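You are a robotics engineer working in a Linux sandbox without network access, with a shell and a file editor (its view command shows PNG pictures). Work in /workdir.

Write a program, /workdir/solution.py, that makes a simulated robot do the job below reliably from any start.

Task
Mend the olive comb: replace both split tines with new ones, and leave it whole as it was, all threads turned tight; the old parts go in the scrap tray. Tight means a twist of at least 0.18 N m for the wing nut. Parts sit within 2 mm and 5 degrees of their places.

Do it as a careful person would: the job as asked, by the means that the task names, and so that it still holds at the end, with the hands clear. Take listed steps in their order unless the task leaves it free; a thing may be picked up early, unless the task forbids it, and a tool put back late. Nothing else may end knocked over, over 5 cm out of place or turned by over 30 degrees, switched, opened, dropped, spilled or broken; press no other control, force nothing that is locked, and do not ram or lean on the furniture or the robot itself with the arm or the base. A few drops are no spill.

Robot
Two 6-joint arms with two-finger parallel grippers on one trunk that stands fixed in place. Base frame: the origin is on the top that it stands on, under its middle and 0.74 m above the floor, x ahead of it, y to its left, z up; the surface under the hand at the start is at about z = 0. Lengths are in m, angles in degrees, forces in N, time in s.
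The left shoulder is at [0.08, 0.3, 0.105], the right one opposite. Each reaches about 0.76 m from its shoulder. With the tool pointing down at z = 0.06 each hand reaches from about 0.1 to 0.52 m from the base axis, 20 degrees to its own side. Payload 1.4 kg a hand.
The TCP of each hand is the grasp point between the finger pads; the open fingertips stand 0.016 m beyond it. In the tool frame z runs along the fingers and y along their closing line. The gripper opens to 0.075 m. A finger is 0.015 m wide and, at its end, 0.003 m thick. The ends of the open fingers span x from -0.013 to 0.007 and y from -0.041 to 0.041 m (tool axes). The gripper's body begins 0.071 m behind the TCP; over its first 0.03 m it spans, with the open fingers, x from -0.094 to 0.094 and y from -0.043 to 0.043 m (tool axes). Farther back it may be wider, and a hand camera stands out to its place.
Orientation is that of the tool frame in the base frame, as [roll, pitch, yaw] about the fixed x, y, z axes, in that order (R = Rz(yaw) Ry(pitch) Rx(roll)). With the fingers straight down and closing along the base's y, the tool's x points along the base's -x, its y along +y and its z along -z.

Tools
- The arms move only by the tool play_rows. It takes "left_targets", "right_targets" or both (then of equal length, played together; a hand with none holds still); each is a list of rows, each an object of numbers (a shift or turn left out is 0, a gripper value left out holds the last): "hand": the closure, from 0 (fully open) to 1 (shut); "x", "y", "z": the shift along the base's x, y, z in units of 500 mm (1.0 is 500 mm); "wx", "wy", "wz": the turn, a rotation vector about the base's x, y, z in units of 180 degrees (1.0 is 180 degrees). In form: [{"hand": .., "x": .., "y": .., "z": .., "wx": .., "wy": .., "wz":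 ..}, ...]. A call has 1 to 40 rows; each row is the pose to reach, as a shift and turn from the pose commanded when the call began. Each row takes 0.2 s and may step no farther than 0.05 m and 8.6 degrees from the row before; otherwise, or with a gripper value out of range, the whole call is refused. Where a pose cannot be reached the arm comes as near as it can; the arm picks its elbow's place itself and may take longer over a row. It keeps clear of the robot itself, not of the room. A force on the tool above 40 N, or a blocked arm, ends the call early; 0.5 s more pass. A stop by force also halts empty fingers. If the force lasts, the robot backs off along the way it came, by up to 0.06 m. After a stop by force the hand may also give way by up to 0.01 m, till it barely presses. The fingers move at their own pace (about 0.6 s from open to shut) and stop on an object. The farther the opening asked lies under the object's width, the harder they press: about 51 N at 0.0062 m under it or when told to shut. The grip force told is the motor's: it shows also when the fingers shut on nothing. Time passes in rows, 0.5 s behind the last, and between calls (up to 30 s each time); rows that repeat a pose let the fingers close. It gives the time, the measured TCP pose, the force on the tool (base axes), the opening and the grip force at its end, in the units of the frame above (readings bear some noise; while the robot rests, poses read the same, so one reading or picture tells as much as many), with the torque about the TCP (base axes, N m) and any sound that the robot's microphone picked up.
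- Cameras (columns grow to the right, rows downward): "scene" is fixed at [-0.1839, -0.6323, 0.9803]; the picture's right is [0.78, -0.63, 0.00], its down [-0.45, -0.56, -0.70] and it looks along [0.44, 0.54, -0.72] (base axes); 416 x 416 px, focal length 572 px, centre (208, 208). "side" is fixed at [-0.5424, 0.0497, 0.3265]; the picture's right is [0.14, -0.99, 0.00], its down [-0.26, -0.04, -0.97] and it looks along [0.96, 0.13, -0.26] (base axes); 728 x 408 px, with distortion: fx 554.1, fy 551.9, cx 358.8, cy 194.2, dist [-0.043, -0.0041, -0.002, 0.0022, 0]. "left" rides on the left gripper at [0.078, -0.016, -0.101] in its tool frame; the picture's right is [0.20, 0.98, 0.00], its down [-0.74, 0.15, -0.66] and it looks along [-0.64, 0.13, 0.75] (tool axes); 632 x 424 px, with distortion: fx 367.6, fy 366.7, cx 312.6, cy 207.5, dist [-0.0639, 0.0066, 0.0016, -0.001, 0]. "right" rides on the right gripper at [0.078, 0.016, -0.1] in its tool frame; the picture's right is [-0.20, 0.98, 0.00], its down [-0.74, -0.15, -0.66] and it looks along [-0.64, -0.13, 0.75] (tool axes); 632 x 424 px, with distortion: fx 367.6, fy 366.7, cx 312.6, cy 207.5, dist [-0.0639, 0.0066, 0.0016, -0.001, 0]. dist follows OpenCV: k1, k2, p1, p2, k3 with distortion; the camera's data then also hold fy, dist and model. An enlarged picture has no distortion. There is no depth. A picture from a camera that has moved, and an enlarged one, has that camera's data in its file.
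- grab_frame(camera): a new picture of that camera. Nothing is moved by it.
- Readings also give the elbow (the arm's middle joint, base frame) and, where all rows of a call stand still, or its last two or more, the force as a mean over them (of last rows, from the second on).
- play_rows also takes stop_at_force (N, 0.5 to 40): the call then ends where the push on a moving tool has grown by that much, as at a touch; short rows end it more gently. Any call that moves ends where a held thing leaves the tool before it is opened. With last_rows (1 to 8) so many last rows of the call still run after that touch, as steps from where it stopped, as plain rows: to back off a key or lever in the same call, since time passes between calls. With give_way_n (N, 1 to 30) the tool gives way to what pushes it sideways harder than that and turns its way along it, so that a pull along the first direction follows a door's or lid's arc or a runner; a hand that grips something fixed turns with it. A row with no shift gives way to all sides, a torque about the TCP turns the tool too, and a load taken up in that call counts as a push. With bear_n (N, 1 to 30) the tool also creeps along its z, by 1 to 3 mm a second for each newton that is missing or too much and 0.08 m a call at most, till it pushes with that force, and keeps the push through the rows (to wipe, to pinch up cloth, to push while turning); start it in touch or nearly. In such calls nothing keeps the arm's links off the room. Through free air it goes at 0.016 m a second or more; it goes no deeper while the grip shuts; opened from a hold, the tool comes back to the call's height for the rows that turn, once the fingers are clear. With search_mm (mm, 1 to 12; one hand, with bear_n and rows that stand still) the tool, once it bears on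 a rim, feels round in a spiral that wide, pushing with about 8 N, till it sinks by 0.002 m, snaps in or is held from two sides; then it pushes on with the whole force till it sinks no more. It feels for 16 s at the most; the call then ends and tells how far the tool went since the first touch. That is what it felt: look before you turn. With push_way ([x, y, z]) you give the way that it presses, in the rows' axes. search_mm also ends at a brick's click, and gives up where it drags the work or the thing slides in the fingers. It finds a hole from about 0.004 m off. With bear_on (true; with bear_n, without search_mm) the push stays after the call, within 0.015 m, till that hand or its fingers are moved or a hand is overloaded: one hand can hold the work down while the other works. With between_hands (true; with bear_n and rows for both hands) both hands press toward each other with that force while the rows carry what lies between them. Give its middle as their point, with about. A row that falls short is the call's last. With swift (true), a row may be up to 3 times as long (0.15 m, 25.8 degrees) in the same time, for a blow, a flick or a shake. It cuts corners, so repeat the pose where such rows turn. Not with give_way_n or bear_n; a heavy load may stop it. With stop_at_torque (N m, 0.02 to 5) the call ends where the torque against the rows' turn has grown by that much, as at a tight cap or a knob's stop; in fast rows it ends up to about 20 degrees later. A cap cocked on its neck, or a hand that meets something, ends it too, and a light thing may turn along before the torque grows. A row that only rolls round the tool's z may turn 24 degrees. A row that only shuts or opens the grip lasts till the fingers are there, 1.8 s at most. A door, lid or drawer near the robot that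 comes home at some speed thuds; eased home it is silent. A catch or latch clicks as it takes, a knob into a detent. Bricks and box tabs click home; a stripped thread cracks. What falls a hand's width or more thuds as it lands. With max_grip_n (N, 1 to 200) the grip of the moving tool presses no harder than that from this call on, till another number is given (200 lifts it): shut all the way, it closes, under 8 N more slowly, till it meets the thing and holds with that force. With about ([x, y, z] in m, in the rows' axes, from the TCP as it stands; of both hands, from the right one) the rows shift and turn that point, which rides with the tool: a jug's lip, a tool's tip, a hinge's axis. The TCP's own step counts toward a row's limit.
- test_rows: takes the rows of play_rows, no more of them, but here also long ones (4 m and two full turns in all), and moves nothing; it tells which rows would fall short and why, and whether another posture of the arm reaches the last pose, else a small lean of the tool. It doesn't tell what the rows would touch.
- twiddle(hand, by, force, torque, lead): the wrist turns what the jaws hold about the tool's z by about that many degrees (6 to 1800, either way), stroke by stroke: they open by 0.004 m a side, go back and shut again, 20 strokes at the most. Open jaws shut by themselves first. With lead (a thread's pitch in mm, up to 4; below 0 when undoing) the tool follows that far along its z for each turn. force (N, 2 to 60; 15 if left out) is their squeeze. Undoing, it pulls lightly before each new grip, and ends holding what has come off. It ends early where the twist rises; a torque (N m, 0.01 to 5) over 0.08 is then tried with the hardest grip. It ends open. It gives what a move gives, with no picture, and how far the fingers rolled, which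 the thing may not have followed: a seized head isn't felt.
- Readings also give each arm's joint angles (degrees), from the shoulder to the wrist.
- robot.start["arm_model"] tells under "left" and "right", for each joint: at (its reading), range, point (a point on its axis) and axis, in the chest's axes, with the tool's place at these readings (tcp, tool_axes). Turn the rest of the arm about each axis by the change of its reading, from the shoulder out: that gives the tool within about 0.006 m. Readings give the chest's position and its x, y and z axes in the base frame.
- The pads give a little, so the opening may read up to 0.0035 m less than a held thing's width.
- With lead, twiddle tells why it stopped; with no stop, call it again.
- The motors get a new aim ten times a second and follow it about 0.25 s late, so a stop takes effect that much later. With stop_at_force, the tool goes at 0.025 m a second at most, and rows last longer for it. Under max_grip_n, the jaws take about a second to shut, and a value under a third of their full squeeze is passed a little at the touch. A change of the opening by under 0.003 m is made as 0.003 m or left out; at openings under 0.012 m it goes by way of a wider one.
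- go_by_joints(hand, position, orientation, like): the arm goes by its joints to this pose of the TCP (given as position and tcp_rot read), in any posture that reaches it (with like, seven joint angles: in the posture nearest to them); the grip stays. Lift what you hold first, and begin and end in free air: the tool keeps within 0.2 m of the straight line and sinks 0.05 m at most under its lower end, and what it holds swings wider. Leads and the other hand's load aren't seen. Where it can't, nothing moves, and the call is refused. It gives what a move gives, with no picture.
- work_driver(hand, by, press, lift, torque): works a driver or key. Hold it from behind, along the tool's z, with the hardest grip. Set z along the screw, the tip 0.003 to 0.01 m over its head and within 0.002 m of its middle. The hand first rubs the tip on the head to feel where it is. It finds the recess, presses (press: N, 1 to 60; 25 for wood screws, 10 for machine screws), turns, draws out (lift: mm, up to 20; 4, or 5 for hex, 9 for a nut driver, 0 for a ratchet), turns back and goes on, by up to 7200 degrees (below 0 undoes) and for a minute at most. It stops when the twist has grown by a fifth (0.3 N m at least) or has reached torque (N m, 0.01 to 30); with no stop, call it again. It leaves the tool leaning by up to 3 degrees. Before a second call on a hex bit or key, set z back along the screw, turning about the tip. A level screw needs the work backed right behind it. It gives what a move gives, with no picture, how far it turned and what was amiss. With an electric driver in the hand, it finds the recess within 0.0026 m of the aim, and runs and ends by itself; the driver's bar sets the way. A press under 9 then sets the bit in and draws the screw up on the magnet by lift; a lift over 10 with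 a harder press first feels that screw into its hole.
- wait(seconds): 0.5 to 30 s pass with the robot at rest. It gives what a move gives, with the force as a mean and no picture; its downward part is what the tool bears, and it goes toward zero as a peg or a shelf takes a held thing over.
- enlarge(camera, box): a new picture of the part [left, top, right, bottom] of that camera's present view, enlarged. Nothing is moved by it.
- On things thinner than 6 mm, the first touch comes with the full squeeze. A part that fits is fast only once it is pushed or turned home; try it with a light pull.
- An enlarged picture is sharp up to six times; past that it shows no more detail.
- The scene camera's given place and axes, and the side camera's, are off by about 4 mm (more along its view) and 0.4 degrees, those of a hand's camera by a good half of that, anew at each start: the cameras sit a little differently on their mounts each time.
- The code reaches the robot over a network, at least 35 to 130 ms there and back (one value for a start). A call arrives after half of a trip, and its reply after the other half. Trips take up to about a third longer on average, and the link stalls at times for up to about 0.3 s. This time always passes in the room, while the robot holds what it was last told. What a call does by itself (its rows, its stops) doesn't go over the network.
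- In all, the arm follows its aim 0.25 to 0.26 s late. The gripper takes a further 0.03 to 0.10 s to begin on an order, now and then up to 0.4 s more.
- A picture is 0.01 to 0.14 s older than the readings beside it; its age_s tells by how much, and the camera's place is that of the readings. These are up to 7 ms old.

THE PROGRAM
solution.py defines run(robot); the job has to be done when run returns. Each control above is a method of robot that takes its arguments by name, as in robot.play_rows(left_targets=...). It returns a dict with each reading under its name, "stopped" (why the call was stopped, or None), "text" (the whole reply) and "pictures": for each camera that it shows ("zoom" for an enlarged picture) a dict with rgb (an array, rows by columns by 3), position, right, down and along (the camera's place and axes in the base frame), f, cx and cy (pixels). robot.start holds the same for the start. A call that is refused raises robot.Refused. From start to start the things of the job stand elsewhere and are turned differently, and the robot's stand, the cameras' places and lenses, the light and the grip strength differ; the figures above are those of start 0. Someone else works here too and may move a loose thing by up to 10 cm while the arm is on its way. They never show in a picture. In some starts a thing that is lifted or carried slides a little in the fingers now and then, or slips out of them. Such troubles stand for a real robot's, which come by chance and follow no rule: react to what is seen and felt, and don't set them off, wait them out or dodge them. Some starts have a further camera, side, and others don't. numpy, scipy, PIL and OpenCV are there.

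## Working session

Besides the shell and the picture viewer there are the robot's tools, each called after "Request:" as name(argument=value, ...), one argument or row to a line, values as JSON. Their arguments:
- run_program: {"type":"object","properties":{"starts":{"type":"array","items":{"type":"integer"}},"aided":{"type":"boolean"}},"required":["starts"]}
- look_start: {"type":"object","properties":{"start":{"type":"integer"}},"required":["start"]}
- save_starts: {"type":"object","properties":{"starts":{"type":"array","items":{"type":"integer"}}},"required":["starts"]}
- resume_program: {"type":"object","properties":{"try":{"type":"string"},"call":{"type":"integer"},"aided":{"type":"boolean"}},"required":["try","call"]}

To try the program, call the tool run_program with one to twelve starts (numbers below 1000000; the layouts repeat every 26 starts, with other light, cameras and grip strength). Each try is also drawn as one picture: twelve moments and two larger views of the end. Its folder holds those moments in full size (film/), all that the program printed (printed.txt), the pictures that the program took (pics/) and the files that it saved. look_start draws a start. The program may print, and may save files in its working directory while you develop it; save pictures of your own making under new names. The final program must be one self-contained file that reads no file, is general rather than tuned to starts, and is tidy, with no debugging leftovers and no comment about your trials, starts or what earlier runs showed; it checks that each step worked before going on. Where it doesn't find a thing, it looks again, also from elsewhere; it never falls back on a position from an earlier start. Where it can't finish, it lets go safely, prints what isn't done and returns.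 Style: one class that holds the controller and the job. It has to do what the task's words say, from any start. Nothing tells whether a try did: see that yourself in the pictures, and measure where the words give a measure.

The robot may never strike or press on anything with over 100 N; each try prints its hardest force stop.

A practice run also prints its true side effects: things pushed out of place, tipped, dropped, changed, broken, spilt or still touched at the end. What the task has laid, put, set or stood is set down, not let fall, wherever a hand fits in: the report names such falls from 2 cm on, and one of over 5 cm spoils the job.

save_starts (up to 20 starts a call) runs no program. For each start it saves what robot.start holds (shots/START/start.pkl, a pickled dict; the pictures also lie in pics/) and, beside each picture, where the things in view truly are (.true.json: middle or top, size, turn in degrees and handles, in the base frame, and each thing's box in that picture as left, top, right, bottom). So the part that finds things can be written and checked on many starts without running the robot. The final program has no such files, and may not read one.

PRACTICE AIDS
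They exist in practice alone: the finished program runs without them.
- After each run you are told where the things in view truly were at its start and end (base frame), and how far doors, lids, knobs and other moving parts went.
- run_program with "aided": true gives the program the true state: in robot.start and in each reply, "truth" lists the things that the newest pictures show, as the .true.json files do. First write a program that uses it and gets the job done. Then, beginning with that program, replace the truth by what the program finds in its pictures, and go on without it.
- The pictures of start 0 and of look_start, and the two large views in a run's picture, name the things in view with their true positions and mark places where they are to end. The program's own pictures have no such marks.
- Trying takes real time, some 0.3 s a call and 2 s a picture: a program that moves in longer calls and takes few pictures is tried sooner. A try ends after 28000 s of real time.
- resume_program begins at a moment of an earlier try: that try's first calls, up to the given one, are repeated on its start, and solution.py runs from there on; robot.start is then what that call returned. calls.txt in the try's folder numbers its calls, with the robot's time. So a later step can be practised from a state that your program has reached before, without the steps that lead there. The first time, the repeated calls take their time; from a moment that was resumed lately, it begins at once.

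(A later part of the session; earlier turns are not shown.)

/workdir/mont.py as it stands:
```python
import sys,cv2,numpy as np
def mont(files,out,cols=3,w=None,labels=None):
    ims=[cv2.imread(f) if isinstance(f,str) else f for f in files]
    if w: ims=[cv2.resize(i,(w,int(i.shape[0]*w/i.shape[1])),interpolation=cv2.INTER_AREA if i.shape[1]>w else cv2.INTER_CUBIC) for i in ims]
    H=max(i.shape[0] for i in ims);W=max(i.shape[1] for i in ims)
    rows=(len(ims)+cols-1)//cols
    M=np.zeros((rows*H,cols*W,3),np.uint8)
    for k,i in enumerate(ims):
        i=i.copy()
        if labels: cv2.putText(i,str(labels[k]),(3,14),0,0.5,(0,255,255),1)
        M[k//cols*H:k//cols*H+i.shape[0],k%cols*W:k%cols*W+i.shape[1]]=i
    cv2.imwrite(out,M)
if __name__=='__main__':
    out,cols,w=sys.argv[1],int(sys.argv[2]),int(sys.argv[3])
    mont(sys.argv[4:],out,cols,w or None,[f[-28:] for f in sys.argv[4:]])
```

```bash
cd /workdir && sed -n 312,330p src/f_job.py && cat src/d_robot.py
```

```text
    def tighten(self, hand, name, start, angle):
        """Turn a gripped nut in short steps, pressing the comb down; tells whether it got tight."""
        self.play(hand, joints_for(hand, np.array([start] * 3)), press=[7, 14, 20])
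        turned, strained, tight = 0, [], False
        while turned > angle and not tight:
            twist = self.state[hand + "_ft_torque"][2]
            step = max(-16 if twist < 0.15 else -6, angle - turned)
            way = self.screw(name, turned + np.array([0.5, 1]) * step) @ start
            self.play(hand, joints_for(hand, way), press=20)
            turned, twist = turned + step, self.state[hand + "_ft_torque"][2]
            strained = strained + [twist] if twist > 0.2 else []
            self.note("tighten %.0f" % turned, twist, difference(self.arms[hand].aim, self.reading(hand)).round(1), self.state[hand + "_ft_force"])  # DEV
            tight = twist > 0.36 or len(strained) > 7
        motion = self.screw(name, turned)
        end = self.screw(name, turned + (4 if strained else 0)) @ start
        self.play(hand, joints_for(hand, np.array([end] * 3)), press=[20, 10, 0])
        self.attach(name, "comb", motion @ self.pose(name))
        away = self.way_back(name, end, angle)


# --------------------------------------------------------------------------------- the robot

NUTS = ("first nut", "second nut")
SPARES = ("first spare", "second spare")
NUT_NIP, NUT_OPENING, NUT_LIFT = 9, 23, 27
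DIRECTIONS = np.arange(-180, 180, 6.0)
# For each kind of part: the turns that leave it looking the same, the ways to hold it, the
# opening to come with, and the width at which the fingers then shut on it.
HANDLING = {
    "tine": Record(turns=spin("z", np.arange(0, 360, 15.0)), opening=20, widths=(5, 13.5),
                   grips=[grip_pose(*grip) for grip in (
                       (66, 10), (66, 20), (66, 0), (64, 30), (66, -15), (58, 40), (43, 40),
                       (52, 50), (43, 50), (43, 60), (43, -52))]),
    "split": Record(turns=spin("z", np.arange(0, 360, 15.0)), opening=20, widths=(5, 13.5),
                    grips=[grip_pose(*grip) for grip in (
                        (60, 52), (43, 50), (62, 40), (64, 28), (66, 12), (43, 70), (43, 90))]),
    "nut": Record(turns=spin("z", np.array([0, 180])), opening=NUT_OPENING, widths=(13.5, 18),
                  grips=[grip_pose(NUT_NIP, tilt) for tilt in (0, 8, 15, 22, 30)]),
    "bar": Record(turns=spin("z", np.array([0, 180])), opening=48, widths=(30, 36),
                  grips=[grip_pose(7, tilt) for tilt in (0, 8, 15, -10, -20)]),
}


class CombMender:
    """Keeps a model of the things on the table, and mends the comb with it.

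    A thing's place is given in the frame of its parent: another thing, a hand, or None for the
    table. Its place is None while it has not been found. Steps raise RuntimeError when they fail.
    """

    def __init__(self, robot):
        self.robot, self.state = robot, robot.start
        self.lenses, self.whites = dict(robot.start["pictures"]), {}
        self.rng = np.random.default_rng(0)
        self.arms = {}
        for hand in SIDES:
            mount = inv(self.reading(hand)) @ camera_pose(self.lenses[hand])
            self.arms[hand] = Record(offsets=np.zeros(6), given_mount=mount, mount=mount,
                                     aim=self.reading(hand), aim_known=False, lead=np.zeros(6),
                                     calibrated=False, parked=False)
        self.room = np.vstack([self.arm_spheres(hand) for hand in SIDES])
        parts = [("leaflet", "leaflet", None, None), ("comb", "body", None, None),
                 ("block", "block", None, None), ("tray", "tray", None, None),
                 ("bar", "bar", "comb", move(z=BAR_SEAT))]
        parts += [(name, "nut", "comb", move(x, 0, NUT_SEAT)) for name, x in zip(NUTS, STUD_PLACES)]
        parts += [(name, "tine", "block", move(x, 0, SPARE_SEAT))
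                  for name, x in zip(SPARES, SPARE_PLACES)]
        parts += [(f"tine {number}", "tine", "comb", move(x, 0, TINE_SEAT))
                  for number, x in enumerate(TINE_PLACES, 1)]
        self.things = {name: Record(kind=kind, parent=parent, place=place, seats={parent: place},
                                    rest=LYING if kind == "tine" else EYE)
                       for name, kind, parent, place in parts}
        self.orange, self.split, self.lost = {}, {}, {}
        self.home, self.leaflet_doubt = None, 20

    # ---- the model

    def reading(self, hand):
        pose = move(*np.array(self.state[hand + "_position"]) * 1000)
        pose[:3, :3] = Rotation.from_euler("xyz", self.state[hand + "_tcp_rot"], True).as_matrix()
        return pose

    def joints(self, hand):
        return joints_for(hand, self.reading(hand)) + self.arms[hand].offsets

    def opening(self, hand):
        return self.state[hand + "_gripper_width"] * 1000

    def pose(self, name):
        """Where a thing or a hand's tool is."""
        if name is None:
            return EYE
        if name in SIDES:
            return tool_pose(name, self.joints(name))
        return self.pose(self.things[name].parent) @ self.things[name].place

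    def level(self, name):
        """A standing thing's pose without the small lean and height that the arm's errors lend it."""
        root = self.things[self.root(name)]
        return flatten(root.place @ inv(root.rest)) @ root.rest @ inv(root.place) @ self.pose(name)

    def attach(self, name, parent, pose):
        self.things[name].parent, self.things[name].place = parent, inv(self.pose(parent)) @ pose

    def children(self, name):
        return [child for child, thing in self.things.items() if thing.parent == name]

    def family(self, name):
        return [name] + [part for child in self.children(name) for part in self.family(child)]

    def root(self, name):
        parent = None if name in SIDES else self.things[name].parent
        return name if parent is None else self.root(parent)

    def shape(self, name):
        return SHAPES[self.things[name].kind]

    def known(self):
        """The things that stand somewhere known and are not in a hand."""
        return [name for name in self.things if self.root(name) not in SIDES
                and self.things[self.root(name)].place is not None]

    def corners(self, name):
        points = np.vstack([solid.starts for solid in self.shape(name).solids])
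        return apply(self.pose(name), points)

    def spheres(self, hand, joints, opening, loaded=True):
        """Middles and radii of spheres on the arm, with the hand and its load last."""
        last = [hand_spheres(hand, round(opening))]
        for name in self.children(hand) if loaded else ():
            last.append(moved(self.things[name].place, self.shape(name).spheres))
        groups = LINK_SPHERES + [np.vstack(last)]
        points = [apply(frame, group[:, :3])
                  for frame, group in zip(link_frames(hand, joints), groups)]
        return np.concatenate(points, -2), np.concatenate([group[:, 3] for group in groups])

    def arm_spheres(self, hand):
        return np.column_stack(self.spheres(hand, self.joints(hand), self.opening(hand), False))

    # ---- planning

    def walls(self):
        """Directions and distances of the nearest walls there may be behind and beside the leaflet."""
        angles = np.array([72, 90, 108, -15, 15, 165, 195])
        ways = spin("z", yaw_of(self.pose("leaflet")) + angles)[:, :3, 0].T
        margins = np.where(np.abs(angles - 90) < 45, 20, 150)
        limits = [(self.room[:, :3] @ ways + self.room[:, 3:]).max(0) + margins]
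        for name in set(self.children(None)) & set(self.known()):
            limits.append((self.corners(name) @ ways).max(0) + (25 if name == "leaflet" else 110))
        return ways, np.max(limits, 0)

    def gaps(self, points, radii, skip=()):
        """For each set of spheres, its least distance from the things, the pole and the walls."""
        known, spheres = self.known(), numbered(points, radii)
        least = np.full(len(points), float(FAR))
        lower_gaps(least, spheres, FIXTURES)
        for root in set(self.children(None)) & set(known):
            origin, local = inv(self.pose(root)), moved(inv(self.pose(root)), spheres)
            local[:, 3] += self.leaflet_doubt if root == "leaflet" else 0
            if self.children(root):
                local = local[near_boxes(local, np.vstack([self.shape(root).boxes, LOAD_SPACE]))]
            for name in set(self.family(root)) - set(skip):
                lower_gaps(least, moved(inv(origin @ self.pose(name)), local), self.shape(name).boxes)
        if "leaflet" in known:
            ways, limits = self.walls()
            large = radii > 8
            room = limits - points[:, large] @ ways - radii[large, None]
            least = np.minimum(least, room.min((1, 2), initial=FAR))
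        return least

    def clearance(self, hand, joints, opening, skip=(), loaded=True):
        """For each posture, the arm's least distance from anything."""
        points, radii = self.spheres(hand, joints, opening, loaded)
        base, wrist = len(LINK_SPHERES[0]), sum(map(len, LINK_SPHERES[:4]))
        least = self.gaps(points[:, base:], radii[base:], skip)
        unknown = {"comb", "block"} - set(self.known())
        heights = points[:, wrist:, 2] - radii[wrist:] - (110 if unknown else -2)
        least = np.minimum(least, heights.min(1))
        outer = (np.arange(len(radii)) >= wrist) & (radii > 2)
        for frame, boxes in zip(link_frames(hand, joints), OWN_BOXES):
            lower_gaps(least, numbered(apply(inv(frame), points[:, outer]), radii[outer]), boxes)
        for other in SIDES:
            if other != hand and self.arms[other].parked:
                boxes = np.insert(self.arm_spheres(other), [3, 3, 3], 0, 1)
                lower_gaps(least, numbered(points[:, radii > 2], radii[radii > 2] + 20),
                           boxes[boxes[:, 6] > 8])
        return least

    def choose(self, hand, poses, costs, lift, opening, shut=None, skip=(), need=1.5, margin=0):
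        """Index and cost of the best tool pose that the hand can reach from lift above it."""
        heights = np.linspace(0, lift, int(lift / 30) + 2) if lift else np.zeros(1)
        joints = joints_for(hand, move(z=heights)[:, None] @ poses)
        room = joint_room(joints).min(0)
        costs = np.where(room > 1.5 + margin, costs + 20 / (np.abs(room) + 3), np.inf)
        order, best = np.argsort(costs)[:np.isfinite(costs).sum()], (None, np.inf)
        for first in range(0, min(len(order), 360), 12):
            chunk = order[first:first + 12]
            if costs[chunk[0]] + 1 + first / 24 > best[1]:
                break
            gaps = self.clearance(hand, joints[:, chunk].reshape(-1, 6), opening, skip, False)
            gaps = gaps.reshape(len(heights), -1).min(0)
            totals = np.where(gaps > need, costs[chunk] + 12 / (np.abs(gaps) + 1), np.inf)
            if shut and totals.min() < best[1]:
                totals[self.clearance(hand, joints[0, chunk], shut, skip, False) < need - 1] = np.inf
            if totals.min() < best[1]:
                best = chunk[totals.argmin()], totals.min()
        return best

    def route(self, hand, goal, opening):
        """Postures to pass through on a free way to goal."""
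        start = self.joints(hand)
        nodes = ends = np.array([start, goal])
        at_ends = self.clearance(hand, ends, opening)

        def free(joints):
            away = joint_distance(joints[:, None], ends)
            need = np.minimum((at_ends - 1.5 + 0.08 * away).min(1), 14)
            return self.clearance(hand, joints, opening) > need

        @lru_cache(None)
        def linked(i, j):
            return free(joint_line(nodes[i], nodes[j], 10)).all()

        for count in (0, 150, 300, 500):
            if count:
                between = start + self.rng.uniform(-0.3, 1.3, (count, 1)).clip(0, 1) * (goal - start)
                size = self.rng.uniform(0.1, 1, (count, 1))
                shifts = size * self.rng.normal([0, 0, 70], [70, 70, 50], (count, 3))
                tries = joints_for(hand, move(*shifts.T) @ tool_pose(hand, between))
                tries += size ** 2 * self.rng.normal(0, [8, 5, 5, 12, 8, 25], (count, 6))
                tries = tries.clip(LOWEST + 3, HIGHEST - 3)
                tries = tries[joint_room(tries) > 2]
                nodes = np.vstack([nodes, tries[free(tries)]])
            path = shortest_path(joint_distance(nodes[:, None], nodes) ** 1.6 + 200, linked)
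            if path:
                return nodes[path]
        raise RuntimeError(f"no free way for the {hand} arm")

    # ---- moving

    def send(self, hand, aims, openings=None):
        """Command the tool, a row for each pose as the motors would read it."""
        arm = self.arms[hand]
        openings = np.broadcast_to(np.nan if openings is None else openings, len(aims))
        for first in range(0, len(aims), 40):
            chunk = aims[first:first + 40]
            steps = difference(arm.aim, chunk) / [500, 500, 500, 180, 180, 180]
            rows = [dict(zip(("x", "y", "z", "wx", "wy", "wz"), step.tolist())) for step in steps]
            for row, opening in zip(rows, openings[first:]):
                if np.isfinite(opening):
                    row["hand"] = float(1 - opening / WIDEST)
            strides = difference(np.concatenate([[arm.aim], chunk[:-1]]), chunk)
            swift = bool(norm(strides[:, :3], axis=1).max() > 48
                         or norm(strides[:, 3:], axis=1).max() > 8.4)
            self.state = self.robot.play_rows(**{hand + "_targets": rows}, swift=swift)
            arm.aim, arm.parked = chunk[-1], False
            if self.state["stopped"] or "out of reach" in self.state["text"]:
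                arm.aim, arm.aim_known = self.reading(hand), False
                raise RuntimeError(f"the {hand} arm was stopped: {self.state['stopped']}")

    def play(self, hand, way, openings=None, press=0.0):
        """Move through postures, leading each joint by its lag and by what it takes to press."""
        arm, leads = self.arms[hand], []
        for change in np.diff(way, axis=0, prepend=[self.joints(hand)]):
            arm.lead = np.clip(arm.lead + 2 * change, -LAG, LAG)
            leads.append(arm.lead)
        commands = way - arm.offsets + leads + np.reshape(press, (-1, 1)) * strain(hand, way)
        self.send(hand, tool_pose(hand, commands), openings)

    def restore_aim(self, hand):
        """Make the robot's commanded pose known again, by commanding the one it stands in."""
        arm = self.arms[hand]
        if not arm.aim_known:
            arm.aim, arm.aim_known = self.reading(hand), True
            self.state = self.robot.go_by_joints(
                hand=hand, position=list(self.state[hand + "_position"]),
                orientation=list(self.state[hand + "_tcp_rot"]),
                like=list(self.state[hand + "_joint angles"]))

    def travel(self, hand, pose, opening=None):
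        self.restore_aim(hand)
        nodes = self.route(hand, joints_for(hand, pose), max(opening or 0, self.opening(hand)))
        way = [joint_line(a, b, 55) for a, b in zip(nodes, nodes[1:])]
        self.play(hand, np.vstack(way), opening)

    def slide(self, hand, pose, step=20, openings=None):
        self.play(hand, joints_for(hand, line(self.pose(hand), pose, step)), openings)

    def grip(self, hand, opening):
        self.send(hand, self.arms[hand].aim[None], opening)

    def nudge(self, hand, pose):
        """Shift the command by what the joints lack to reach pose."""
        arm, goal = self.arms[hand], joints_for(hand, pose)
        command = joints_for(hand, arm.aim) + arm.offsets + goal - self.joints(hand)
        self.send(hand, tool_pose(hand, command.clip(goal - 1.2, goal + 1.2) - arm.offsets)[None])

    def settle(self, hand, pose, tolerance):
        for _ in range(4):
            if is_near(self.pose(hand), pose, tolerance, 1):
                break
            self.nudge(hand, pose)

    def rise(self, hand):
        """Draw the hand straight up, clear of the things on the table, as far as it reaches."""
        poses = move(z=np.arange(0, 135 - self.pose(hand)[2, 3], 8)) @ self.pose(hand)
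        reached = np.cumprod(joint_room(joints_for(hand, poses)) > -2).sum()
        if reached > 1:
            self.slide(hand, poses[reached - 1], 12)

    def park(self, hand, swing=None):
        """Fold the arm up, away from the work or else turned outward by about swing."""
        swings, reaches = grid(np.arange(-60, 91, 10), [215, 250, 285, 320])
        poses = (move(60, 300 * SIDES[hand]) @ spin("z", swings * SIDES[hand]) @ move(reaches)
                 @ spin("z", 180) @ grip_pose(165, 15))
        costs = np.abs(swings - (30 if swing is None else swing)) / 20 + reaches / 50
        for name in {"comb", "block", "tray"} & set(self.known()) if swing is None else ():
            costs += 25 * np.exp(-norm(poses[:, :2, 3] - self.pose(name)[:2, 3], axis=1) / 150)
        index, _ = self.choose(hand, poses, costs, 0, WIDEST, need=5)
        if index is not None and not is_near(self.pose(hand), poses[index], 20, 10):
            self.travel(hand, poses[index])
        self.arms[hand].parked = True

    def take_up(self, hand):
        """Get the other arm out of the way and this one ready for fine work."""
        for other in SIDES:
            if other != hand and not self.arms[other].parked:
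                self.park(other)
        if not self.arms[hand].calibrated:
            self.calibrate(hand)
```

```bash
cd /workdir && cat src/e_sight.py && cat nu.py && cat devtail.py
```

```text
    # ---- seeing

    def look(self, camera, middle=None, radius=0):
        """A view from a camera, enlarged on the ball of this radius round middle if one is given."""
        lens = self.lenses[camera]
        size = np.array(lens["rgb"].shape[1::-1])
        centre = half = size / 2
        if middle is not None:
            pose = self.pose(camera) @ self.arms[camera].mount if camera in SIDES else camera_pose(lens)
            seen = apply(inv(pose), middle)
            scale = lens["f"] / max(seen[2], 30)
            half = half * np.clip(radius * scale / half[1], 1 / 6, 1)
            centre = np.clip(seen[:2] * scale + [lens["cx"], lens["cy"]], half, size - half)
        box = np.rint(np.r_[centre - half, centre + half]).astype(int).tolist()
        picture = self.robot.enlarge(camera=camera, box=box)["pictures"]["zoom"]
        view = make_view(picture, camera_pose(picture), self.whites.get(camera))
        view.camera, view.cover, self.whites[camera] = camera, [], view.white
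        if camera in SIDES:
            arm = self.arms[camera]
            view.pose = self.pose(camera) @ arm.mount
            view.cover = [(hand_cover(self.opening(camera)), inv(arm.mount))]
        hide(view, np.vstack([POLE] + [self.arm_spheres(hand) for hand in SIDES if hand != camera]))
        self.keep(view)  # DEV
        return view

    def look_at(self, camera, name, pose=None):
        points = np.vstack([self.corners(part) for part in self.family(name)])
        if pose is not None:
            points = apply(pose @ inv(self.pose(name)), points)
        middle = (points.min(0) + points.max(0)) / 2
        return self.look(camera, middle, 1.1 * norm(points - middle, axis=1).max() + 12)

    def match(self, view, name, prior, cov, coarse=False):
        """Fit a thing with all that it carries to a view; the pose found is in the base frame."""
        to_camera, family, origin = inv(view.pose), self.family(name), inv(self.pose(name))
        model = [(self.shape(part).solids, origin @ self.pose(part)) for part in family]
        around = self.known() + self.children(view.camera)
        others = [(self.shape(other).solids, to_camera @ self.pose(other)) for other in around
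                  if other not in family and other != "tray"]
        sight, prior = (view, model, others + view.cover), to_camera @ prior
        start = search(sight, prior, cov, self.rng) if coarse else None
        found = fit([sight], prior, cov, start, (20, 10, 5, 3))
        self.note("match", view.camera, name, "q %.2f n %d" % (found.quality, found.count), to_vector(inv(prior) @ found.pose).round(1), coarse)  # DEV
        found.seen, found.pose = found.pose, view.pose @ found.pose
        found.good = found.quality > 0.48 and found.count >= 25
        return found

    def match_standing(self, view, name, prior, shift, turn, coarse=False):
        """Fit a thing that rests on the table, within about shift and turn of the prior."""
        cov = spread((shift, shift, 0.5), (0.3, 0.3, turn), inv(self.things[name].rest))
        if view.camera in SIDES:
            errors = (1.5, 0.6) if self.arms[view.camera].calibrated else (6, 2.5)
            cov = cov + spread(*errors, inv(prior) @ self.pose(view.camera))
        return self.match(view, name, prior, cov, coarse)

    def spot(self, view, name):
        """Search a whole view for a thing that rests on the table."""
        thing, matches = self.things[name], []
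        before, thing.place = thing.place, thing.rest
        points = np.vstack([moved(self.pose(part), self.shape(part).probes)
                            for part in self.family(name)])
        thing.place = None

        def allowed(places):
            x, y, yaw = places.T
            good = (x > -80) & (np.hypot(x, y) < 1000)
            if name == "leaflet":
                return good & (y * np.cos(yaw * RAD) > (x + 100) * np.sin(yaw * RAD))
            return good & (self.gaps(np.c_[x, y, 0 * x + 10][:, None], np.zeros(1)) > 0)

        least = points[:, 4].clip(0).sum() * (0.5 if name in ("leaflet", "tray") else 0.2)
        for merit, place in locate(view, points, allowed, self.rng, 3):
            self.note("spot", view.camera, name, "%.2f" % (merit / points[:, 4].clip(0).sum()), place.round())  # DEV
            if merit > least:
                least = max(least, 0.75 * merit)
                thing.place = planar(*place) @ thing.rest
                close = view if view.camera in SIDES else self.look_at(view.camera, name)
                matches.append(self.match_standing(close, name, thing.place, 6, 4))
        thing.place = before
        return [found for found in matches if found.good]

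    def find(self, *names):
        """Find things anywhere on the table, swinging the arms aside and about as need be."""
        missing = list(names)
        for swing in (None, 50, 15, -25, 80, -55):
            for hand in SIDES if swing is not None else ():
                self.park(hand, swing)
            for camera in sorted(self.lenses, key=lambda camera: camera in SIDES):
                view = self.look(camera)
                for name in list(missing):
                    matches = self.spot(view, name)
                    if matches:
                        self.things[name].place = best_of(matches).pose
                        self.things[name].place = self.level(name)
                        missing.remove(name)
                if not missing:
                    return
        raise RuntimeError(f"cannot find the {' or the '.join(missing)}")

    def see(self, hand, name):
        """Correct a resting thing's place by the hand's camera; gives the view if it is in it."""
        prior = self.level(name)
        view = self.look_at(hand, name)
        found = self.match_standing(view, name, prior, 4, 3)
        if found.count < 25:
            return None
        if found.quality < 0.64:
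            found = best_of([found, self.match_standing(view, name, prior, 15, 12, True)])
        if found.quality < 0.58:
            found = best_of([found] + self.spot(self.look(hand), name))
        if not found.good:
            self.lose(name)
        self.things[name].place = found.pose
        return view

    def lose(self, name):
        self.lost[name] = self.pose(name)
        raise RuntimeError(f"the {name} is not where it was")

    def see_held(self, hand):
        """Measure how the part in the hand sits in the fingers; tells whether it could be made out."""
        name, = self.children(hand)
        view, pose = self.look_at(hand, name), self.pose(name)
        nip, is_nut = inv(self.things[name].place) @ NIP, self.things[name].kind == "nut"
        cov = spread((1.5, 0.5, 1.5), (1.5, 2, 6 if is_nut else 1), nip)
        found = self.match(view, name, pose, cov)
        if found.quality < 0.62:
            turns = (-24, -12, 12, 24) if is_nut else ()
            slipped = cov + spread((5, 0, 5), (0, 10, 0), nip)
            found = best_of([found, self.match(view, name, pose, slipped, True)]
                            + [self.match(view, name, pose @ spin("z", turn), cov) for turn in turns])
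        if found.good:
            self.attach(name, hand, found.pose)
        return found.good

    def nut_on_stud(self, view, name):
        """Measure the direction of a nut's wings and its height; tells whether it is there."""
        pose, cov = self.pose(name), spread((0.3, 0.3, 1), (0.3, 0.3, 10))
        found = self.match(view, name, pose, cov)
        if found.quality < 0.6:
            found = best_of([self.match(view, name, pose @ spin("z", yaw), cov)
                             for yaw in range(0, 180, 20)])
        if found.good:
            old, new = self.things[name].place, inv(self.pose("comb")) @ found.pose
            height = np.clip(0.7 * old[2, 3] + 0.3 * new[2, 3], NUT_SEAT, STUD_TOP)
            self.things[name].place = move(old[0, 3], 0, height) @ spin("z", yaw_of(new))
        return found.good

    def sits(self, hand, name):
        """Whether a part is seen in its place on the comb or the block."""
        self.see(hand, self.root(name))
        pose = self.pose(name)
        found = self.match(self.look_at(hand, name), name, pose, spread((0.5, 0.5, 3), (1.5, 1.5, 0.5)))
        return found.good and is_near(pose, found.pose, 2.5, 5)

    def seek(self, hand, name):
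        """Find a part that has gone astray: where it was to sit, near where it was last, or anywhere."""
        thing, (x, y) = self.things[name], self.lost[name][:2, 3]
        for parent, place in thing.seats.items():
            if parent not in (None, "tray") and norm((self.pose(parent) @ place)[:2, 3] - (x, y)) < 40:
                thing.parent, thing.place = parent, place
                view = self.inspect(hand, parent)
                if thing.kind == "nut" and self.nut_on_stud(view, name) or self.sits(hand, name):
                    return
        thing.parent, thing.place, postures = None, None, []
        for size in (50, 90, 90, 140):
            area = np.c_[border(size, size)[::3] + (x, y), np.zeros(10)]
            self.travel(hand, self.viewpoint(hand, area, WIDEST, postures), WIDEST)
            postures.append(self.joints(hand))
            matches = self.spot(self.look(hand), name)
            if matches:
                thing.place = best_of(matches).pose
                break
        else:
            self.find(name)
        self.inspect(hand, name)

    def weigh_tines(self, view):
        """Add to each tine in the comb how orange its visible points look."""
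        parts = [(self.shape(part).solids, inv(view.pose) @ self.pose(part))
                 for part in self.family("comb")] + view.cover
        orange = colour_maps(view, 1.5)[ORANGE]
        for name in self.children("comb"):
            if self.things[name].kind == "tine":
                seen = apply(inv(view.pose) @ self.pose(name), beads((0, 0, 35), (0, 0, 80), 0, 12)[:, :3])
                pixels = project(view, seen)
                reach, _, _ = cast(parts, rays_of(view, pixels))
                shown = ((np.abs(reach - norm(seen, axis=1)) < 12) & (pixels > 0).all(1)
                         & (pixels < view.size - 1).all(1))
                self.orange.setdefault(name, []).extend(sample_at(orange, pixels[None])[0][shown])

    def viewpoint(self, hand, points, opening, avoid=()):
        """A free tool pose from which the hand's camera sees points, unlike the postures to avoid."""
        mount, lens = self.arms[hand].mount, self.lenses[hand]
        best = max(220, 0.7 * norm(np.ptp(points, axis=0)))
        heading, slope, away, roll, above, aside = self.rng.uniform(
            [0, 20, best - 30, -45, 0, -22], [360, 75, best + 320, 45, 22, 22], (25000, 6)).T
        poses = (move(*points.mean(0)) @ spin("z", heading) @ spin("x", -90 - slope) @ move(z=-away)
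                 @ spin("z", roll) @ spin("x", -above) @ spin("y", aside) @ inv(mount))
        joints = joints_for(hand, poses)
        good = (joint_room(joints) > 2) & (poses[:, 2, 3] > 120)
        poses, joints = poses[good], joints[good]
        seen = apply(inv(poses @ mount), points).reshape(-1, 3)
        covered = cast([(hand_cover(opening), inv(mount))], seen / norm(seen, axis=1)[:, None])[1] > 0
        outside = (np.abs(seen[:, :2]) * lens["f"] > seen[:, 2:] * [290, 185]).any(1)
        costs = (25 * (covered | outside).reshape(-1, len(points)).mean(1)
                 + joint_distance(joints, self.joints(hand)) / 100 + np.abs(away[good] - best) / 35)
        if len(avoid):
            unlike = norm((joints[:, None] - avoid) * [1, 1, 1, 1, 1.5, 0.6], axis=2).min(1)
            costs = costs - np.minimum(unlike, 70) / 8
        index, _ = self.choose(hand, poses, costs, 0, WIDEST, need=22)
        if index is None:
            raise RuntimeError(f"the {hand} camera cannot be brought to look")
        return poses[index]

    def landmarks(self, name):
        """A few points spread over a thing and what it carries."""
        points = np.vstack([self.corners(part) for part in self.family(name)])
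        chosen = [points[0]]
        while len(chosen) < 12:
            chosen.append(points[norm(points[:, None] - chosen, axis=2).min(1).argmax()])
        return np.array(chosen)

    def inspect(self, hand, name):
        """Go and look at a resting thing."""
        self.travel(hand, self.viewpoint(hand, self.landmarks(name), self.opening(hand)))
        return self.see(hand, name) or self.lose(name)

    def calibrate(self, hand):
        """Find how the camera sits on the hand, and the joints' offsets, from views of the comb."""
        arm, fingers, views = self.arms[hand], [], []
        given = inv(arm.given_mount), spread((2.3, 2.3, 4.5), 0.25, arm.given_mount)
        for opening in (75, 45, 20, 60, 30) * 3:
            postures = [view.joints for view in views]
            self.travel(hand, self.viewpoint(hand, self.landmarks("comb"), opening, postures), opening)
            if len(fingers) < 4:
                close = self.look(hand, apply(self.pose(hand), [-5, 0, 5]), 42)
                fingers.append((close, [(finger_solids(self.opening(hand)), EYE)], ()))
                seat = fit(fingers, *given, reaches=(40, 25, 15, 8, 5, 3))
                self.note("fingers q %.2f" % seat.quality, to_vector(seat.pose @ arm.given_mount).round(2))  # DEV
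                arm.mount = inv(seat.pose)
            view = self.look(hand)
            found = self.match_standing(view, "comb", self.level("comb"), 6, 3, True)
            if not views or found.quality < 0.62:
                found = best_of([found] + self.spot(view, "comb"))
            if not found.good:
                self.find("comb")
                continue
            found = self.match(view, "comb", found.pose, spread(10, 5))
            found.joints, self.things["comb"].place = self.joints(hand) - arm.offsets, found.pose
            self.weigh_tines(view)
            views.append(found)
            while not self.solve_offsets(hand, views, seat) and len(views) > 1:
                del views[0]
            if len(views) == 5:
                arm.calibrated = True
                return
        raise RuntimeError(f"cannot calibrate the {hand} arm")

    def solve_offsets(self, hand, views, seat):
        """Fit the offsets and the camera's seat to the views; tells whether they agree."""
        arm, anchor = self.arms[hand], flatten(self.pose("comb"))
        joints, seen = (np.array([getattr(view, key) for view in views]) for key in ("joints", "seen"))
        play = [spread(0.7, 0.25, inv(view.seen) @ seat.pose) for view in views]
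        weights = inv(np.linalg.cholesky([view.cov + cov for view, cov in zip(views, play)]))

        def unpack(x):
            return x[:6], inv(seat.pose @ from_vector(x[6:12])), anchor @ planar(*x[12:])

        def misses(x):
            offsets, mount, comb = unpack(x)
            errors = to_vector(inv(tool_pose(hand, joints + offsets) @ mount @ seen) @ comb)
            return np.r_[(weights @ errors[..., None]).ravel(), x[:6] / [0.5, 1.5, 1.5, 2, 2, 2],
                         np.linalg.solve(np.linalg.cholesky(seat.cov), x[6:12]), x[12:] / 100]

        solved = least_squares(misses, np.zeros(15), loss="soft_l1", f_scale=2)
        self.note("offsets", len(views), solved.x[:6].round(2), "cost %.1f" % solved.cost, np.abs(solved.fun).max().round(1))  # DEV
        arm.offsets, arm.mount, self.things["comb"].place = unpack(solved.x)
        return np.abs(solved.fun).max() < 7
import pickle,json,time,sys
exec(''.join(open('/workdir/src/%s.py'%f).read() for f in('a_geom','b_shapes','c_vision','d_robot','e_sight','f_job')))
from mont import mont
np.set_printoptions(precision=2,suppress=True,linewidth=200)
def paint(view,scale=1):
    im=cv2.resize(np.clip(view.image[...,::-1],0,255).astype(np.uint8),None,fx=scale,fy=scale)
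    for P,w in getattr(view,'marks',[]):
        for p,t in zip(((P+.5)*scale-.5)*16,w): cv2.circle(im,(int(p[0]),int(p[1])),14,(255,255,0) if t>.4 else (255,0,255),-1,cv2.LINE_AA,4)
    return im
def wire(im,view,solids,T,col=(0,0,255),scale=1):
    for s in solids:
        for a,b in zip(s.starts,s.ends): cv2.line(im,*[tuple((project(view,apply(inv(view.pose)@T,p))*scale).astype(int).tolist()) for p in(a,b)],col,1,cv2.LINE_AA)
def truth(s):
    t=json.load(open(f'/workdir/shots/{s}/pics/000_scene.true.json'))['things']; o={}
    P=lambda x:planar(x['centre'][0]*1000,x['centre'][1]*1000,x['yaw'])
    for x in t:
        if 'centre' in x:
            k={'keeper bar':'comb','scrap tray':'tray','leaflet':'leaflet'}.get(x['name'])
            if k: o[k]=P(x)
    o['block']=flatten(np.mean([P(x) for x in t if x['name']=='tine' and abs(x['centre'][2]-.054)<.002],0)); return o
def offline(s):
    m=CombMender(Record(start=pickle.load(open(f'/workdir/shots/{s}/start.pkl','rb')))); m.note=lambda *a:None
    for k,T in truth(s).items(): m.things[k].place=T
    return m
import glob
def replay(run,n):
    """the model and view as they were at a look"""
    d,=glob.glob(f'/workdir/runs/{run}'); k=pickle.load(open(f'{d}/k/{n:04d}.pkl','rb')); s=int(d.split('start')[-1])
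    m=CombMender(Record(start=pickle.load(open(f'/workdir/shots/{s%26}/start.pkl','rb')))); m.note=lambda *a:None; m.keep=lambda v:None
    for a,b in k['things'].items(): m.things[a].__dict__.update(b.__dict__)
    m.arms,m.state=k['arms'],k['state']; cam=k['camera']; m.truth=k['truth']
    pic=dict(k['pic'],rgb=cv2.imdecode(k['pic']['rgb'],1)); m.robot.enlarge=lambda **a:{'pictures':{'zoom':pic}}; m.whites[cam]=k['white']
    return m,m.look(cam)

import pickle, os, time, base64, zlib, traceback
class Counted:
    def __init__(s, robot, n):
        s.robot, s.n, s.start, s.Refused, s.t, s.last, s.log = robot, n, robot.start, robot.Refused, robot.start["time_s"], None, []
    def __getattr__(s, k):
        def call(**a):
            s.n += 1
            r = s.last = getattr(s.robot, k)(**a); s.t = r.get("time_s", s.t)
            s.log.append((s.n, k, a, {q: v for q, v in r.items() if q != "pictures"}))
            if r.get("stopped") or any(w in r.get("text", "") for w in ("leant", "sound", "thud", "out of reach", "left the")):
                s.dev.note("TEXT", r.get("stopped"), r["text"][:200].replace("\n", " | "))
            return r
        return call
class Dev(CombMender):
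    KEEP = ("things", "arms", "lenses", "whites", "orange", "split", "lost", "home", "leaflet_doubt", "room", "rng")
    def __init__(s, robot):
        s.logf = open("log.txt", "w"); os.makedirs("k", exist_ok=True); s.view = None; s.skip = None; s.cpu = time.process_time()
        np.set_printoptions(precision=2, suppress=True, linewidth=200)
        saved = pickle.loads(zlib.decompress(base64.b64decode(SAVED))) if SAVED else None
        robot = Counted(robot, saved["n"] if saved else 0); robot.dev = s
        if saved:
            now = robot.start; robot.start = dict(now, pictures=saved["lenses"])
        CombMender.__init__(s, robot)
        if saved:
            for k, t in saved["things"].items():
                t.__dict__.update(dict(s.things[k].__dict__, **t.__dict__))
                if t.kind in ("tine", "split"): t.rest = LYING
            saved["lost"] = dict.fromkeys(saved["lost"]) if isinstance(saved["lost"], set) else saved["lost"]; saved["troubles"] = 0
            s.skip = saved.pop("title"); saved.pop("n"); s.__dict__.update(saved)
    def note(s, *a):
        print("%d %.0f" % (s.robot.n, s.robot.t), *a, file=s.logf, flush=True)
    def flush(s):
        v = s.view
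        if v is not None:
            im = np.clip(v.image[..., ::-1], 0, 255).astype(np.uint8)
            for P, w in getattr(v, "marks", [])[-2:]:
                for p, t in zip(P * 16, w):
                    cv2.circle(im, (int(p[0]), int(p[1])), 14, (255, 255, 0) if t > .4 else (255, 0, 255), -1, cv2.LINE_AA, 4)
            cv2.imwrite("k/%04d.jpg" % v.n, im)
    def keep(s, view):
        s.flush(); s.view = view; view.n = s.robot.n
        pic = s.robot.last["pictures"]["zoom"]
        pickle.dump(dict(things=s.things, arms=s.arms, state={k: v for k, v in s.state.items() if k != "pictures"}, camera=view.camera, white=view.white, truth=s.robot.last.get("truth"),
                         pic=dict(pic, rgb=cv2.imencode(".jpg", pic["rgb"], [1, 97, cv2.IMWRITE_JPEG_SAMPLING_FACTOR, cv2.IMWRITE_JPEG_SAMPLING_FACTOR_444])[1])), open("k/%04d.pkl" % view.n, "wb"))
    def checkpoint(s, title):
        if s.skip:
            if s.skip != title:
                return True
            s.skip = None
        s.note("=====", title, "cpu %.0f" % (time.process_time() - s.cpu))
        d = {k: v for k, v in s.__dict__.items() if k not in ("robot", "state", "logf", "view", "skip", "cpu")}
        d["lenses"] = {k: dict(v, rgb=v["rgb"] * 0) for k, v in s.lenses.items()}
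        pickle.dump(dict(d, title=title, n=s.robot.n), open("k/cp%04d.pkl" % s.robot.n, "wb"))
        if STOP and title.startswith(STOP):
            raise KeyboardInterrupt
    def trouble(s):
        s.note("TROUBLE", traceback.format_exc().strip().split("\n")[-1], [l.split()[-1] for l in traceback.format_exc().split("\n") if ", in " in l])
        s.troubles = getattr(s, "troubles", 0) + 1
        if s.troubles > TROUBLES:
            raise KeyboardInterrupt
def run(robot):
    m = Dev(robot)
    try:
        m.mend()
    except KeyboardInterrupt:
        print("stopped for study")
    except Exception:
        m.note(traceback.format_exc()); print(traceback.format_exc()[-300:])
    m.note("===== end"); m.flush(); pickle.dump(m.robot.log, open("calls.pkl", "wb"))
```

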